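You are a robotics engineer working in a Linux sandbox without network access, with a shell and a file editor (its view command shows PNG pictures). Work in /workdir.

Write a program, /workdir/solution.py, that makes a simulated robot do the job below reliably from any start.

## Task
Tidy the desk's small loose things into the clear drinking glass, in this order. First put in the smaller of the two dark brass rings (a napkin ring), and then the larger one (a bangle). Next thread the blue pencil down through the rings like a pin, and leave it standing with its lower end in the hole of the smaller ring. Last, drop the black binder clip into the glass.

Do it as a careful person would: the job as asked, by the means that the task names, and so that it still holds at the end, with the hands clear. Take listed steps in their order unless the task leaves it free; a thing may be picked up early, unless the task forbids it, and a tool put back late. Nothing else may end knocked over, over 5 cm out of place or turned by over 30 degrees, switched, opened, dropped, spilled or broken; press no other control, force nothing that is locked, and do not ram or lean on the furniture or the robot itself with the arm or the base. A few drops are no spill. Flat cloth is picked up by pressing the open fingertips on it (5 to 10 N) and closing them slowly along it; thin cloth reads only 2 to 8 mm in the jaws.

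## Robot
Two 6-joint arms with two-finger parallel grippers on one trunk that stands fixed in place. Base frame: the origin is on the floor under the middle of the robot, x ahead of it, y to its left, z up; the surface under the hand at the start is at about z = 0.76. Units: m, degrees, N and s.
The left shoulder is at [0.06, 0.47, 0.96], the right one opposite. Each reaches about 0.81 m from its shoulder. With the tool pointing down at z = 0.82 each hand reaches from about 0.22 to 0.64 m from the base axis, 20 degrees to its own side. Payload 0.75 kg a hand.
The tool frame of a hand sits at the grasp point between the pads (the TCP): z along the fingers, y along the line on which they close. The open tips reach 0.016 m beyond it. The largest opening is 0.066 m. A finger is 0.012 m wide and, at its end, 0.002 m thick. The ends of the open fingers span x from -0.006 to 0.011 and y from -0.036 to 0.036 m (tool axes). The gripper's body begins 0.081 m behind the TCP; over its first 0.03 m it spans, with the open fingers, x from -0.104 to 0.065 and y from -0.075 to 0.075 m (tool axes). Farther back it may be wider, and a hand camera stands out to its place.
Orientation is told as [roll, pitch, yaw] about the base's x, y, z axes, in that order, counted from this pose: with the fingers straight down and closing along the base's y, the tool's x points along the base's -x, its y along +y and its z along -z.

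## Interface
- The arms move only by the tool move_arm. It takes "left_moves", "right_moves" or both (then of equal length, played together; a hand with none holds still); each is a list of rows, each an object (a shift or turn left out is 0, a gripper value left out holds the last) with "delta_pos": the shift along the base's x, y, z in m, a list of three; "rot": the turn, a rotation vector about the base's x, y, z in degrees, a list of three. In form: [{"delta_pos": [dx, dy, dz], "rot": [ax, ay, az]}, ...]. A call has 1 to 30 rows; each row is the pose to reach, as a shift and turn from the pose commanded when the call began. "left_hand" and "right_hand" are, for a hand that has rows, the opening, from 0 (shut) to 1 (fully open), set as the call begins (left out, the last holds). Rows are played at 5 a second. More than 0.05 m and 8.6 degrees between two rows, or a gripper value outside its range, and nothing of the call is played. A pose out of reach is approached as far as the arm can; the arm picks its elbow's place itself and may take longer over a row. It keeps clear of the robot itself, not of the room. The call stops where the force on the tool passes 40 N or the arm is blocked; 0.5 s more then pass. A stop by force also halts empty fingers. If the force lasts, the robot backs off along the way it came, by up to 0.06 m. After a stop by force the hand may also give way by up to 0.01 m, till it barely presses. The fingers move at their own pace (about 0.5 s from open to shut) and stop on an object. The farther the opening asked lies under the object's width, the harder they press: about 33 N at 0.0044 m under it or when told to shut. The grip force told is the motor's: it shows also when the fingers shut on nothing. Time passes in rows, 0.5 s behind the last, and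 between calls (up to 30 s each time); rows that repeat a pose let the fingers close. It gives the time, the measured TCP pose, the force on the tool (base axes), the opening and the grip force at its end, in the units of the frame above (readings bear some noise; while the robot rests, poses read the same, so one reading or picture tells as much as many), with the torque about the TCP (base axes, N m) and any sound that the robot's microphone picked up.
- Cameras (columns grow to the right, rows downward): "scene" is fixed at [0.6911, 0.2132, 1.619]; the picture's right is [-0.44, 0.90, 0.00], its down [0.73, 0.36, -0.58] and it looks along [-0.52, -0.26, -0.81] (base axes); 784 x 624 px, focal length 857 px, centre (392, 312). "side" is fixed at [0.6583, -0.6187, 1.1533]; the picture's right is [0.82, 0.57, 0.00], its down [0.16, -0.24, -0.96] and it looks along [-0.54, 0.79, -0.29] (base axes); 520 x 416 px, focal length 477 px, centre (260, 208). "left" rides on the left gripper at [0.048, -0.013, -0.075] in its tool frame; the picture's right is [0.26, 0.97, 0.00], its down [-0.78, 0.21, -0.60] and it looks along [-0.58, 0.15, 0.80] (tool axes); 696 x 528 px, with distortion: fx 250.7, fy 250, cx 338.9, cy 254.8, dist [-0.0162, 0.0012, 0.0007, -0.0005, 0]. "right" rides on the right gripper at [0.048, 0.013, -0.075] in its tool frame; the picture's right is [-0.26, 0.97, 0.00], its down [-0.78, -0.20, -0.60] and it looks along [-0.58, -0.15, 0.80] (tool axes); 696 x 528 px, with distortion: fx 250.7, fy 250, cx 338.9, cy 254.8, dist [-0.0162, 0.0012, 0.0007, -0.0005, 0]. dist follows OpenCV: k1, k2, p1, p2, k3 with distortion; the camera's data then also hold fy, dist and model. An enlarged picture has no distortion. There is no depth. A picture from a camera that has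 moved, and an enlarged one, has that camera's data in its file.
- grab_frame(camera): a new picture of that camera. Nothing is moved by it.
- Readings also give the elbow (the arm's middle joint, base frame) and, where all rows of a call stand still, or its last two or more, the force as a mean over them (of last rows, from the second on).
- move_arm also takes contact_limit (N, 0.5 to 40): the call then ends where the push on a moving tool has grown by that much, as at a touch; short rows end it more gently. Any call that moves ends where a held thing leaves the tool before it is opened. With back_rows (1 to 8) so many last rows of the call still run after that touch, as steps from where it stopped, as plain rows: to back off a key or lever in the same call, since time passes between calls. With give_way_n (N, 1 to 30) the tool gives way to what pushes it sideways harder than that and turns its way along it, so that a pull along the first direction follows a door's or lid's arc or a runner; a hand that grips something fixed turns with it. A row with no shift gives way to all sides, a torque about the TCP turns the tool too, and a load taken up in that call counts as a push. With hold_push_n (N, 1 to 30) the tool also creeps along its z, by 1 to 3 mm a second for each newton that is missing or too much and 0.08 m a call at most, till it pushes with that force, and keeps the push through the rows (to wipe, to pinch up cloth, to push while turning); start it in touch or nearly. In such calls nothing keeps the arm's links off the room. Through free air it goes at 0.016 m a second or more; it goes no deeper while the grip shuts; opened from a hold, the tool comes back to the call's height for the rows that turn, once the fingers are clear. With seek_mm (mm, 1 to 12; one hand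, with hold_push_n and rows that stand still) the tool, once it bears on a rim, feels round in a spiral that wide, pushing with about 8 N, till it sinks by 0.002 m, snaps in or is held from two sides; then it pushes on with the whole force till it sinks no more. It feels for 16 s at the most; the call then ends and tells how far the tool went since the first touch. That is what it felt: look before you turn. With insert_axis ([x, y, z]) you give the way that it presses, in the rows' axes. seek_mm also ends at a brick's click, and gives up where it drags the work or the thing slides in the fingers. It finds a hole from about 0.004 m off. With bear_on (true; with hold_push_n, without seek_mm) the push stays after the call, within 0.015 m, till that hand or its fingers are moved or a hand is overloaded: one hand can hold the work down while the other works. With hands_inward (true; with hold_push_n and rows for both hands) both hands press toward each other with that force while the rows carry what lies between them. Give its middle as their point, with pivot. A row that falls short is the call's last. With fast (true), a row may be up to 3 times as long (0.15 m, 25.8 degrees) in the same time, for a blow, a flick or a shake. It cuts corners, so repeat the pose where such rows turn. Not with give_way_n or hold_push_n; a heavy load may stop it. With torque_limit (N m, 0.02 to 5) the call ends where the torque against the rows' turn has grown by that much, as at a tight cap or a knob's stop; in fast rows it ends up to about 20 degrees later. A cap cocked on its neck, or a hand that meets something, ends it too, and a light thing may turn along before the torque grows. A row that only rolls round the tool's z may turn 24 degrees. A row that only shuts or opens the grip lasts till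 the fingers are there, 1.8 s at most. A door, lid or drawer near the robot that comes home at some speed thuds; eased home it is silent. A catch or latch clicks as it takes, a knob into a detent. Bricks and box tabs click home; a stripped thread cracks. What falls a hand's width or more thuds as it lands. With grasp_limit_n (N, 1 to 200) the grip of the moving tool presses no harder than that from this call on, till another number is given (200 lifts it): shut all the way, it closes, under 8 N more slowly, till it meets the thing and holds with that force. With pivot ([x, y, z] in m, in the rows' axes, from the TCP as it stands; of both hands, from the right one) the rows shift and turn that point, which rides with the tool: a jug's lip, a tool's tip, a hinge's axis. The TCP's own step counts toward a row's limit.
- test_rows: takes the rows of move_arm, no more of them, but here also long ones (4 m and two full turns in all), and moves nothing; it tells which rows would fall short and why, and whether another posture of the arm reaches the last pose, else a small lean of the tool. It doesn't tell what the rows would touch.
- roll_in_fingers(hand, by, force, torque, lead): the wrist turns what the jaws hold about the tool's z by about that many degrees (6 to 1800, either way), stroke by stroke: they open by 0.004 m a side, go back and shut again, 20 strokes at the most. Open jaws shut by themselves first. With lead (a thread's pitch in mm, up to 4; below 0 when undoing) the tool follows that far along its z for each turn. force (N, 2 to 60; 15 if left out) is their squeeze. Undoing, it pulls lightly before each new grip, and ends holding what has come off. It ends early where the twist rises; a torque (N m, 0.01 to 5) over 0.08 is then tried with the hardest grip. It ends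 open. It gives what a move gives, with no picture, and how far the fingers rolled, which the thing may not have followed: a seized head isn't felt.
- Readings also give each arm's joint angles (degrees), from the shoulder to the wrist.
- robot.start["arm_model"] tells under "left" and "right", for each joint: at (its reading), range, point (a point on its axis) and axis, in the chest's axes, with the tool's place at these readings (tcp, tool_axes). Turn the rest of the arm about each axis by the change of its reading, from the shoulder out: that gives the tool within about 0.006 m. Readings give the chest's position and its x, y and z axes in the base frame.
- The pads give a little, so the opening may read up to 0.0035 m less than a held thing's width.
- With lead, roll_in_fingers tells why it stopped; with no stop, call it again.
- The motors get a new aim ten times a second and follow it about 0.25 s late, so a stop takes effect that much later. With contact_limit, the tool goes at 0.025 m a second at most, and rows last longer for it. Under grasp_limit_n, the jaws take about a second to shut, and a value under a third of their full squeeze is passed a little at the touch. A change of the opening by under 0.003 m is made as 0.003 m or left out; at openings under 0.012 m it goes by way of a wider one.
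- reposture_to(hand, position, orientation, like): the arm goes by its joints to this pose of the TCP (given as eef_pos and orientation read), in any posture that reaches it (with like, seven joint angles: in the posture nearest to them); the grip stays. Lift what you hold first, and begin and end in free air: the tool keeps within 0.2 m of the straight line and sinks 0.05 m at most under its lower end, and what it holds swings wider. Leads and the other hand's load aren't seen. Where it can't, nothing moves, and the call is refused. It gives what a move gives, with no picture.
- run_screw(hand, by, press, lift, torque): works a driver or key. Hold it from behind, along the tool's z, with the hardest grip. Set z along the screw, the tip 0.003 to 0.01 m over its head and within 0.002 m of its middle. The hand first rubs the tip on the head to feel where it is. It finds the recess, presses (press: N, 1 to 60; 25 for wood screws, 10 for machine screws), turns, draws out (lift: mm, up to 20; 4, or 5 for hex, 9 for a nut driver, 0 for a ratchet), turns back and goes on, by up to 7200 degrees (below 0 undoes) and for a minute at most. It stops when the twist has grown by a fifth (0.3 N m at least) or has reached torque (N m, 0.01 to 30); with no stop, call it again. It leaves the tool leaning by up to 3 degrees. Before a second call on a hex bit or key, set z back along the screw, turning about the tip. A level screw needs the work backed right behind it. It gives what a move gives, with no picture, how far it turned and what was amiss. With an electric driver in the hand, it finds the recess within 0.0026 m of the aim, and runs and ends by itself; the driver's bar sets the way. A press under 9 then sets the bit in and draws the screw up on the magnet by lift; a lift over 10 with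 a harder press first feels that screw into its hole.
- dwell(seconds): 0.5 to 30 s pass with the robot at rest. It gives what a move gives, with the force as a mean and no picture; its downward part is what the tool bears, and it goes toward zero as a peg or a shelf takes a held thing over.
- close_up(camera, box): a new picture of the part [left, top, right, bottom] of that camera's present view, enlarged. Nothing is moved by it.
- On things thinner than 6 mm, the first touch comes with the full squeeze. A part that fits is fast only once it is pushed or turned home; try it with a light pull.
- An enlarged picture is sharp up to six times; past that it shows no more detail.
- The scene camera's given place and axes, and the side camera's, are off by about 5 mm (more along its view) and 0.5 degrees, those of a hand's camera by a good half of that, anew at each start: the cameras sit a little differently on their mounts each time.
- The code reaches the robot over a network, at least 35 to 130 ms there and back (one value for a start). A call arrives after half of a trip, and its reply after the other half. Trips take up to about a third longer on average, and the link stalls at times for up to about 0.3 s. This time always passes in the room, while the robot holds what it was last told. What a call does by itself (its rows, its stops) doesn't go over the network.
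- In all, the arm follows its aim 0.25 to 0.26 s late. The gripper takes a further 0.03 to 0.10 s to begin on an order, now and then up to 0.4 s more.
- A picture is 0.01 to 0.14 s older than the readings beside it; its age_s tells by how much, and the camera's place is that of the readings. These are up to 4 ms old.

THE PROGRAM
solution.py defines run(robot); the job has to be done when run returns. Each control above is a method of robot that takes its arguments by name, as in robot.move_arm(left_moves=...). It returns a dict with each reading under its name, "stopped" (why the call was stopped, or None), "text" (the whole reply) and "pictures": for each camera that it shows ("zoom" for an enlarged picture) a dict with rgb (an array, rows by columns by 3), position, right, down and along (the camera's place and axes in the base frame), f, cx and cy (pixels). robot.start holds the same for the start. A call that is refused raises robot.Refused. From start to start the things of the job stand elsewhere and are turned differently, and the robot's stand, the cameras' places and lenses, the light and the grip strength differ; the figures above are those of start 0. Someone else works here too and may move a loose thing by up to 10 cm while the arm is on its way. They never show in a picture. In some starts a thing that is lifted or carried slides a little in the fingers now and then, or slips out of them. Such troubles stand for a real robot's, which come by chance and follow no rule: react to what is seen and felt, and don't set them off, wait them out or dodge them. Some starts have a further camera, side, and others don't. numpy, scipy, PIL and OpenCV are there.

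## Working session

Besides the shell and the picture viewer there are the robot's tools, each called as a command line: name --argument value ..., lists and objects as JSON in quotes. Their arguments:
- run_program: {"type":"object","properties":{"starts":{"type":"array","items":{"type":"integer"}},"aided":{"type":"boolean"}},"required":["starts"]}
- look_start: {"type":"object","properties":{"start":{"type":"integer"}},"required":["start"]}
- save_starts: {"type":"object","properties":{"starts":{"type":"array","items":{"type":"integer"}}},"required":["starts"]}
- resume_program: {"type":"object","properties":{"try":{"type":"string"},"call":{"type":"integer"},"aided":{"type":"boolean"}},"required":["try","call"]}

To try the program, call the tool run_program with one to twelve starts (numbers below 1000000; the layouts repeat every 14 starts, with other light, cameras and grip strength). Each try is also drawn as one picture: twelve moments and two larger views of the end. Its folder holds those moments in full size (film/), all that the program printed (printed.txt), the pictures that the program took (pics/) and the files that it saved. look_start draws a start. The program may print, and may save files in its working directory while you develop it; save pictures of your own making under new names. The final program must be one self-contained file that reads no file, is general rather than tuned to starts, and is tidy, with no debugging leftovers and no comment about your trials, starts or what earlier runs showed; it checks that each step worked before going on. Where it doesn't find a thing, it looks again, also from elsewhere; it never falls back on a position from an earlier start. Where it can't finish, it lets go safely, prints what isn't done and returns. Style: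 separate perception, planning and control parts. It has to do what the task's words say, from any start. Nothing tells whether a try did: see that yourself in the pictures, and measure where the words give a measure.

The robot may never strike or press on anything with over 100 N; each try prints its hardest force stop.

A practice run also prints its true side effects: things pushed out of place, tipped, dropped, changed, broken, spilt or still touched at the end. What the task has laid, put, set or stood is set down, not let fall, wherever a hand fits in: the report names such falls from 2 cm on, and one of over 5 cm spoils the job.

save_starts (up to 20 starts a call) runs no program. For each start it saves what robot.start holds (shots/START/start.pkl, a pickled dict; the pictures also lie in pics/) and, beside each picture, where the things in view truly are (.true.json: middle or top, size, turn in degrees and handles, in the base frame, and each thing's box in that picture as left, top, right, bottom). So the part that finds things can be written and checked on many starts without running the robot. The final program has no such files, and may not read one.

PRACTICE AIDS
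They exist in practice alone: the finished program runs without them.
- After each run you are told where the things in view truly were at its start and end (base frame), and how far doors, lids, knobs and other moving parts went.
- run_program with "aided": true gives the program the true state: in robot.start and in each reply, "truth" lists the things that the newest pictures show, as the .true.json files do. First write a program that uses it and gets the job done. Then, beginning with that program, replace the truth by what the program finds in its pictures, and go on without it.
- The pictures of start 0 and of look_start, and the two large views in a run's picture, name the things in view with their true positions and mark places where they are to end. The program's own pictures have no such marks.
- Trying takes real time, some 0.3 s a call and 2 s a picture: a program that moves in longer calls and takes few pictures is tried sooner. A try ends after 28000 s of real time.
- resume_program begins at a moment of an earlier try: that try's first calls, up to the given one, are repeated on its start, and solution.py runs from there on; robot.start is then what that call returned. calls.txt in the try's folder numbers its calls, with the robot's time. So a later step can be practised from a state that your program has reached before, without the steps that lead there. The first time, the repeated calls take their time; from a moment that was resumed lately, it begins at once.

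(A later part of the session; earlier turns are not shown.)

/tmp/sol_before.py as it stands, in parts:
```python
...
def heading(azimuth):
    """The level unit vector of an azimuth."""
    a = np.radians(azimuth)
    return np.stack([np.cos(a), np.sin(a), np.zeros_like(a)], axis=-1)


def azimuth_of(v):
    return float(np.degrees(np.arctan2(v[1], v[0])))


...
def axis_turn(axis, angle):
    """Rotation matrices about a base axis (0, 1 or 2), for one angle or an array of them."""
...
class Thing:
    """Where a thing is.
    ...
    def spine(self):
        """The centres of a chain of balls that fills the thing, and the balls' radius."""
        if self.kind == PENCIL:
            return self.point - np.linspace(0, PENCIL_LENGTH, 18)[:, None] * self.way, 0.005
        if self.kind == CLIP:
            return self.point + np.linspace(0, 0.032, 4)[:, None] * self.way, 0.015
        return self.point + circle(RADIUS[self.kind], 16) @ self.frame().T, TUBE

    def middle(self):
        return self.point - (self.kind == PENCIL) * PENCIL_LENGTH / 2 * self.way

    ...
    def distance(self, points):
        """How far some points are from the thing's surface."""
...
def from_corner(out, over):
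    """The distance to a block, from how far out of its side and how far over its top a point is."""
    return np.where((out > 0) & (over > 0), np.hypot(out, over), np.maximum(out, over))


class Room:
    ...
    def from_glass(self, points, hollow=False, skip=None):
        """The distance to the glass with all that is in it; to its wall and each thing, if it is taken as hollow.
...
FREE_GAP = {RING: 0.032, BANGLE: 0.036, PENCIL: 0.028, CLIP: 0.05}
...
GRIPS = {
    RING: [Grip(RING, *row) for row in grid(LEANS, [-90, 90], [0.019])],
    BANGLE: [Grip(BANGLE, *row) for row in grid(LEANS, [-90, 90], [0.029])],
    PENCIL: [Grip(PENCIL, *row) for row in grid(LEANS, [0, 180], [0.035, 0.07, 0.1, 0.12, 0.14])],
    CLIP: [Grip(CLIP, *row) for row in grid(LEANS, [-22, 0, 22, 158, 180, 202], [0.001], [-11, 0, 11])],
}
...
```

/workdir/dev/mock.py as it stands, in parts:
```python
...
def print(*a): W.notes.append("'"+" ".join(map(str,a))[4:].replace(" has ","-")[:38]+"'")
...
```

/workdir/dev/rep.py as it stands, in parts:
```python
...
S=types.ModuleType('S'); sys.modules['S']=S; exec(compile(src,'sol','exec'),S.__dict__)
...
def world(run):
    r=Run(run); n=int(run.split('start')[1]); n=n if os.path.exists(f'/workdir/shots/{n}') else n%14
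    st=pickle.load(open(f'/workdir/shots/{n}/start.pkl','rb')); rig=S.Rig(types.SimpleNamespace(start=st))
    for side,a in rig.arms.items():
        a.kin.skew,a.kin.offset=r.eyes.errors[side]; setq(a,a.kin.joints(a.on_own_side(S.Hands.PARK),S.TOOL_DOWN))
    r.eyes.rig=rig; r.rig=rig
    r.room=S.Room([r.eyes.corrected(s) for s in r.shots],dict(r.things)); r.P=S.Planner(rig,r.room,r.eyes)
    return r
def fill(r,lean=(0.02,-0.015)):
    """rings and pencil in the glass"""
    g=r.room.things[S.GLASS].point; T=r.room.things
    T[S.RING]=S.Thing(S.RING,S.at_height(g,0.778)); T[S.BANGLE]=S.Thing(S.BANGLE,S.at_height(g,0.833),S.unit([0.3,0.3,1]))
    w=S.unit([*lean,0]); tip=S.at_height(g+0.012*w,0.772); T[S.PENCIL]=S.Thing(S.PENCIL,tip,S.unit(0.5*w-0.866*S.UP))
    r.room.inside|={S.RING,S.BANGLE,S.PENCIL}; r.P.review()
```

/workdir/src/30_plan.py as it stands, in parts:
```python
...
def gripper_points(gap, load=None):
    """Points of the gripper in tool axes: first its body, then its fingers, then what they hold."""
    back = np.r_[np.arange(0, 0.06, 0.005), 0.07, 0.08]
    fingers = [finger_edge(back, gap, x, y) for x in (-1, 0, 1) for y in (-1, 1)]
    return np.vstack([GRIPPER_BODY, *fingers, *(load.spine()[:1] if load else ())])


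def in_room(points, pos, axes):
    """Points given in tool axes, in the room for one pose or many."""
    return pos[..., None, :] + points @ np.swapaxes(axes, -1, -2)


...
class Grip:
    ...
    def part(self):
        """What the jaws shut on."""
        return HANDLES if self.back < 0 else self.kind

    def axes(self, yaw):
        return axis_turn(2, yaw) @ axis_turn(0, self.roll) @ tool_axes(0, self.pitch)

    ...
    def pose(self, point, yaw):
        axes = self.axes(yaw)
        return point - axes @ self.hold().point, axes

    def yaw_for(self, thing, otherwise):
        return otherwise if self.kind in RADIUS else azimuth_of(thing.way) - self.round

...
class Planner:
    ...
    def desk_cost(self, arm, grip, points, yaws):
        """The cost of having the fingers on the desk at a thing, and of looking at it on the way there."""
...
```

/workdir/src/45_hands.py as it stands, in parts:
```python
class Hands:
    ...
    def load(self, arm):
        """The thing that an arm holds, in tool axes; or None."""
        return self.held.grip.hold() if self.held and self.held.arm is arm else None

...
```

```bash
cd /workdir/dev && cat > t46.py <<'E'
from rep import *
import time
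def clutter(run):
    n=int(run.split('start')[1])%14
    for f in glob.glob(f'/workdir/shots/{n}/pics/*.true.json'):
        j=json.load(open(f)); L=j if isinstance(j,list) else next(v for v in j.values() if isinstance(v,list))
        for t in L:
            if t['name']=='balm jar': return np.array(t['centre'][:2])
            if t['name']=='vitamin bottle': return np.array(t['centre'][:2])-[0.035,0.06]
def true_gap(pts,jar):
    return np.min([S.from_corner(np.hypot(*(pts[...,:2]-c).T).T-r,pts[...,2]-z) for c,r,z in((jar,0.02,0.806),(jar+[0.035,0.06],0.024,0.851),(jar+[0.13,0.12],0.027,0.886))],axis=0)
def outline(t):
    if t.kind==S.CLIP: return t.point+np.vstack([S.CLIP_BODY*[1,k,1] for k in(1,.5,0)]+[np.c_[S.CLIP_WIRE,np.zeros(6)]])@S.axis_turn(2,S.azimuth_of(t.way)).T,0
    return t.spine()
def best(r,kind,only=lambda g:True):
    t=r.room.things[kind]; out=[]
    for arm in r.rig.arms.values():
        for g in filter(only,S.GRIPS[kind]):
            yaws=np.atleast_1d(g.yaw_for(t,S.YAWS)); c=r.P.desk_cost(arm,g,t.point,yaws)
            out.append((c.min()+8*(not g.serves),arm,g,yaws[np.argmin(c)]))
    return min(out,key=lambda o:o[0])
def judge(r,b,jar):
    c,arm,g,yaw=b; t=r.room.things[g.kind]; pos,axes=g.pose(t.point,yaw); P=S.gripper_points(S.FREE_GAP[g.part])
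    path=[pos+h*S.UP for h in(0,0.011,0.022,0.04)]+[pos-k*axes[:,2] for k in(0.03,0.05,0.08,0.11)]
    pts=np.array([S.in_room(P,p,axes) for p in path])
    return c,1000*true_gap(pts,jar).min(),1000*r.room.from_glass(pts).min()
if __name__=='__main__':
  N=int(sys.argv[1])
  for run in sys.argv[2:]:
    jar=clutter(run); r=world(run); rng=np.random.default_rng(1); T0=dict(r.room.things)
    for kind in (S.RING,S.BANGLE,S.PENCIL,S.CLIP):
        r.room.things.update(T0); r.room.inside=set()
        if kind==S.CLIP: fill(r)
        n=0
        for _ in range(20000):
            t=T0[kind]; w=S.UP if kind in S.RADIUS else S.heading(rng.uniform(0,360))
            mid=t.middle()+0.11*np.sqrt(rng.uniform())*S.heading(rng.uniform(0,360)); t=S.Thing(kind,mid+(kind==S.PENCIL)*0.086*w,w)
            pts,rad=outline(t); gj=true_gap(pts,jar).min()-rad; gg=r.room.from_glass(pts).min()-rad+0.004
            if min(gj,gg)<0.008 or gj>0.035 or pts[:,0].max()>0.6: continue
            if min([9]+[o.distance(pts).min()-rad for k,o in r.room.things.items() if k not in r.room.inside|{kind,S.GLASS}])<0.008: continue
            r.room.things[kind]=t; b=best(r,kind); j=judge(r,b,jar); g=b[2]
            line=f'{run[-2:]} {kind[:4]} at {t.middle()[:2].round(3)} gap {1000*gj:3.0f} {1000*gg:3.0f} | {b[1].side[0]} {g.part[-4:]} p{g.pitch:.0f} r{g.round:.0f} l{g.roll:.0f} cost %.0f jar %.0f glass %.0f'%j
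            if g.part==S.HANDLES: line+=' | body: cost %.0f jar %.0f glass %.0f'%judge(r,best(r,kind,lambda g:g.part==S.CLIP),jar)
            print(line,flush=True); n+=1
            if n>=(N if kind==S.CLIP else N//4): break
E
(timeout 570 python t46.py 12 044_start84 042_start78 044_start85 > /tmp/a.txt 2>&1 & timeout 570 python t46.py 12 044_start86 044_start81 042_start76 > /tmp/b.txt 2>&1; wait); cat /tmp/a.txt /tmp/b.txt
```

```text
84 bind at [ 0.49  -0.034] gap  11  49 | r dles p10 r0 l-11 cost 22 jar 15 glass 16 | body: cost 79 jar 0 glass 40
84 bind at [ 0.495 -0.071] gap  25  89 | r dles p0 r180 l-11 cost 13 jar 20 glass 30 | body: cost 14 jar 12 glass 46
84 bind at [ 0.545 -0.117] gap  31 151 | r clip p-30 r180 l11 cost 15 jar 60 glass 99
84 bind at [ 0.489 -0.036] gap  15  56 | r clip p-38 r202 l-11 cost 22 jar 2 glass 50
84 bind at [ 0.492 -0.064] gap  20  77 | r clip p-20 r0 l0 cost 10 jar 3 glass 44
84 bind at [ 0.512 -0.057] gap   8  90 | r clip p20 r180 l0 cost 5 jar 22 glass 21
84 bind at [ 0.468 -0.009] gap  17  36 | r clip p10 r180 l-11 cost 18 jar 28 glass 19
84 bind at [ 0.575 -0.071] gap   9 153 | r clip p-38 r180 l0 cost 79 jar 18 glass 130
84 bind at [ 0.546 -0.099] gap  32 134 | r clip p-20 r0 l0 cost 5 jar 9 glass 49
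84 bind at [ 0.553 -0.083] gap  15 117 | r clip p-20 r-22 l-11 cost 22 jar -2 glass 44
84 bind at [0.463 0.024] gap  34  25 | r dles p10 r202 l-11 cost 33 jar 11 glass 13 | body: cost 41 jar 13 glass 11
84 bind at [ 0.495 -0.074] gap  22  86 | r clip p10 r0 l0 cost 12 jar 15 glass 17
78 bind at [0.505 0.026] gap  25  36 | r clip p-38 r-22 l-11 cost 13 jar 34 glass 27
78 bind at [0.49  0.024] gap  32  30 | r dles p30 r158 l0 cost 17 jar 70 glass 23 | body: cost 21 jar 46 glass 15
78 bind at [0.548 0.006] gap  10  78 | r clip p-30 r180 l11 cost 12 jar 37 glass 42
78 bind at [ 0.541 -0.006] gap  16  70 | r clip p-30 r202 l11 cost 13 jar 48 glass 47
78 bind at [0.498 0.002] gap  22  53 | r clip p-30 r180 l0 cost 7 jar 52 glass 24
78 bind at [0.529 0.011] gap  28  61 | r clip p-30 r0 l0 cost 3 jar 34 glass 41
78 bind at [0.512 0.003] gap  23  61 | r clip p-38 r180 l0 cost 10 jar 38 glass 20
78 bind at [0.491 0.003] gap  26  38 | r clip p30 r0 l0 cost 2 jar 54 glass 45
78 bind at [0.499 0.013] gap  11  44 | r clip p-30 r158 l-11 cost 12 jar 50 glass 35
78 bind at [ 0.492 -0.006] gap  30  52 | r clip p20 r0 l0 cost 1 jar 69 glass 42
78 bind at [0.52  0.009] gap  13  39 | r clip p-38 r202 l0 cost 12 jar 42 glass 51
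78 bind at [0.462 0.023] gap  31  24 | r clip p30 r-22 l0 cost 15 jar 66 glass 12
85 bang at [0.452 0.078] gap  34  60 | l ngle p10 r90 l0 cost 1 jar 34 glass 37
85 bang at [0.475 0.008] gap  34  78 | r ngle p-30 r90 l0 cost 1 jar 66 glass 51
85 bang at [0.465 0.061] gap  20  69 | l ngle p10 r90 l0 cost 1 jar 30 glass 35
85 penc at [0.432 0.15 ] gap  27 114 | l ncil p0 r0 l0 cost 0 jar 67 glass 49
85 penc at [0.449 0.171] gap  27 142 | l ncil p20 r180 l0 cost 1 jar 52 glass 68
85 penc at [0.464 0.186] gap  20 164 | l ncil p20 r180 l0 cost 1 jar 46 glass 91
86 penc at [0.467 0.076] gap  19  21 | l ncil p30 r0 l0 cost 6 jar 119 glass 20
86 penc at [0.46  0.114] gap  32  38 | l ncil p20 r0 l0 cost 6 jar 124 glass 35
86 penc at [0.461 0.11 ] gap  34  30 | l ncil p-10 r180 l0 cost 79 jar 10 glass 1
86 bind at [ 0.514 -0.115] gap  30 141 | r clip p10 r0 l0 cost 0 jar 64 glass 89
86 bind at [ 0.475 -0.024] gap  28  45 | r clip p-38 r180 l0 cost 14 jar 12 glass 37
86 bind at [ 0.515 -0.09 ] gap  26 130 | r clip p20 r180 l-11 cost 11 jar 17 glass 102
86 bind at [ 0.564 -0.072] gap  15 153 | r dles p-20 r158 l-11 cost 17 jar 15 glass 58 | body: cost 19 jar 8 glass 34
86 bind at [ 0.512 -0.085] gap  23 121 | r clip p20 r180 l0 cost 2 jar 20 glass 86
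86 bind at [ 0.505 -0.062] gap  16  96 | r clip p20 r180 l0 cost 1 jar 23 glass 45
86 bind at [ 0.5   -0.062] gap  12  94 | r clip p-38 r0 l0 cost 9 jar 5 glass 90
86 bind at [ 0.46  -0.065] gap  27  75 | r clip p0 r0 l11 cost 10 jar 52 glass 33
86 bind at [ 0.564 -0.074] gap  15 144 | r dles p20 r180 l11 cost 15 jar 16 glass 79 | body: cost 22 jar 4 glass 104
86 bind at [ 0.518 -0.077] gap  13 123 | r dles p10 r180 l-11 cost 12 jar 29 glass 88 | body: cost 13 jar 15 glass 105
86 bind at [ 0.481 -0.041] gap  29  64 | r clip p20 r158 l11 cost 13 jar 27 glass 31
86 bind at [ 0.495 -0.053] gap  12  74 | r clip p-30 r180 l0 cost 9 jar 9 glass 64
81 penc at [0.41  0.133] gap  34  29 | l ncil p10 r0 l0 cost 3 jar 39 glass 29
81 penc at [0.423 0.152] gap  33  73 | l ncil p-10 r0 l0 cost 11 jar 30 glass 34
81 penc at [0.416 0.144] gap  33  52 | l ncil p10 r180 l0 cost 2 jar 42 glass 30
81 bind at [0.495 0.033] gap  21 145 | l clip p30 r-22 l11 cost 16 jar 19 glass 26
81 bind at [0.48  0.049] gap   8 126 | l clip p10 r0 l0 cost 2 jar 34 glass 47
81 bind at [0.514 0.002] gap  19 170 | r clip p30 r0 l0 cost 2 jar 40 glass 92
81 bind at [0.505 0.014] gap  13 156 | r clip p-38 r180 l0 cost 3 jar 35 glass 126
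81 bind at [0.533 0.007] gap  24 185 | r clip p-38 r180 l0 cost 3 jar 19 glass 72
81 bind at [0.475 0.062] gap  28 112 | l clip p-38 r0 l0 cost 12 jar 11 glass 33
81 bind at [0.555 0.002] gap  10 206 | r clip p-38 r202 l11 cost 22 jar 38 glass 133
81 bind at [0.529 0.024] gap  12 182 | r dles p-38 r158 l-11 cost 19 jar 11 glass 71 | body: cost 21 jar 5 glass 53
81 bind at [0.505 0.014] gap  14 156 | r clip p-38 r180 l0 cost 3 jar 34 glass 127
81 bind at [0.479 0.045] gap  30 110 | l clip p20 r180 l0 cost 12 jar 5 glass 32
81 bind at [0.54  0.016] gap  18 190 | r clip p-38 r0 l0 cost 8 jar 22 glass 126
81 bind at [0.478 0.068] gap  11 115 | l clip p10 r0 l0 cost 3 jar 26 glass 41
76 bind at [0.479 0.039] gap  30  83 | l clip p10 r180 l0 cost 3 jar 24 glass 38
76 bind at [0.457 0.083] gap  26  79 | l clip p0 r0 l0 cost 8 jar 32 glass 18
76 bind at [0.502 0.022] gap  24 138 | r clip p30 r-22 l11 cost 17 jar 21 glass 21
76 bind at [0.492 0.038] gap  18 118 | r clip p-30 r202 l0 cost 14 jar 23 glass 57
76 bind at [0.48  0.055] gap  23 103 | r clip p-30 r0 l0 cost 9 jar 17 glass 38
76 bind at [0.462 0.076] gap  26  85 | l clip p0 r180 l0 cost 11 jar 31 glass 20
76 bind at [0.463 0.046] gap  23  87 | l clip p10 r0 l0 cost 11 jar 52 glass 17
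76 bind at [0.485 0.082] gap  18 105 | l dles p-30 r0 l11 cost 16 jar 28 glass 48 | body: cost 16 jar 21 glass 23
76 bind at [0.493 0.073] gap  12  96 | l clip p20 r180 l0 cost 7 jar 16 glass 25
76 bind at [0.478 0.026] gap  17 107 | r clip p30 r0 l0 cost 3 jar 51 glass 35
76 bind at [0.485 0.041] gap  26 109 | r dles p-38 r22 l0 cost 14 jar 40 glass 94 | body: cost 16 jar 20 glass 45
76 bind at [0.494 0.066] gap  10 116 | r dles p-38 r22 l0 cost 18 jar 18 glass 74 | body: cost 73 jar -12 glass 50
```

```bash
cd /workdir; ls; md5sum solution.py bak/solution_run044.py; wc -l src/*.py; diff -r src bak/src_run044
```

```text
bak
dev
mont.py
pics
runs
shots
solution.py
src
start0
tab.py
v
35593fb259ee7c646b9622c9c6297e48  solution.py
35593fb259ee7c646b9622c9c6297e48  bak/solution_run044.py
   243 src/00_base.py
   176 src/10_camera.py
   401 src/20_things.py
   276 src/25_room.py
    89 src/27_watch.py
   489 src/30_plan.py
   167 src/40_control.py
   275 src/45_hands.py
   188 src/50_job.py
  2304 total
diff -r src/30_plan.py bak/src_run044/30_plan.py
7,8d6
< HANDLES = "clip's handles"
< 
10,11c8,9
< FREE_GAP = {RING: 0.032, BANGLE: 0.036, PENCIL: 0.028, CLIP: 0.05, HANDLES: 0.028}
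< HELD_GAP = {RING: 0.012, BANGLE: 0.012, PENCIL: 0.007, CLIP: 0.031, HANDLES: 0.011}
---
> FREE_GAP = {RING: 0.032, BANGLE: 0.036, PENCIL: 0.028, CLIP: 0.05}
> HELD_GAP = {RING: 0.012, BANGLE: 0.012, PENCIL: 0.007, CLIP: 0.031}
81,82c79
<     and the fingers take it so far back from that point. Rings are taken by their wall,
<     and the clip by its body or, where there is no room for that, by its handles.
---
>     and the fingers take it so far back from that point. Rings are taken by their wall.
90,94d86
<     @property
<     def part(self):
<         """What the jaws shut on."""
<         return HANDLES if self.back < 0 else self.kind
< 
101c93
<         corner = abs(up[:2]) @ [0.0058, FREE_GAP[self.part] / 2]
---
>         corner = abs(up[:2]) @ [0.0058, FREE_GAP[self.kind] / 2]
113c105
<         return not self.askew and self.part != HANDLES and (self.kind != PENCIL or self.back >= 0.1)
---
>         return not self.askew and (self.kind != PENCIL or self.back >= 0.1)
135c127
<     CLIP: [Grip(CLIP, *row) for row in grid(LEANS, [-22, 0, 22, 158, 180, 202], [0.001, -0.029], [-11, 0, 11])],
---
>     CLIP: [Grip(CLIP, *row) for row in grid(LEANS, [-22, 0, 22, 158, 180, 202], [0.001], [-11, 0, 11])],
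173c165
<     RELAY_COST, HANDLES_COST = 6.0, 2.0
---
>     RELAY_COST = 6.0
227c219
<         gap = FREE_GAP[grip.part]
---
>         gap = FREE_GAP[grip.kind]
232d223
<         base = base + self.HANDLES_COST * (grip.part == HANDLES)
diff -r src/45_hands.py bak/src_run044/45_hands.py
58c58
<         return abs(pick.arm.gap - HELD_GAP[pick.grip.part]) < (0.0045 if pick.grip.kind == PENCIL else 0.006)
---
>         return abs(pick.arm.gap - HELD_GAP[pick.grip.kind]) < (0.0045 if pick.grip.kind == PENCIL else 0.006)
72c72
<                 self.travel(arm, lookout, axes, FREE_GAP[grip.part])
---
>                 self.travel(arm, lookout, axes, FREE_GAP[kind])
105c105
<         arm, kind, part = pick.arm, pick.grip.kind, pick.grip.part
---
>         arm, kind = pick.arm, pick.grip.kind
109c109
<             if arm.gap > HELD_GAP[part] + 0.006:
---
>             if arm.gap > HELD_GAP[kind] + 0.006:
112c112
<             arm.grip(FREE_GAP[part])
---
>             arm.grip(FREE_GAP[kind])
127c127
<         self.let_go(FREE_GAP[grip.part])
---
>         self.let_go(FREE_GAP[grip.kind])
```

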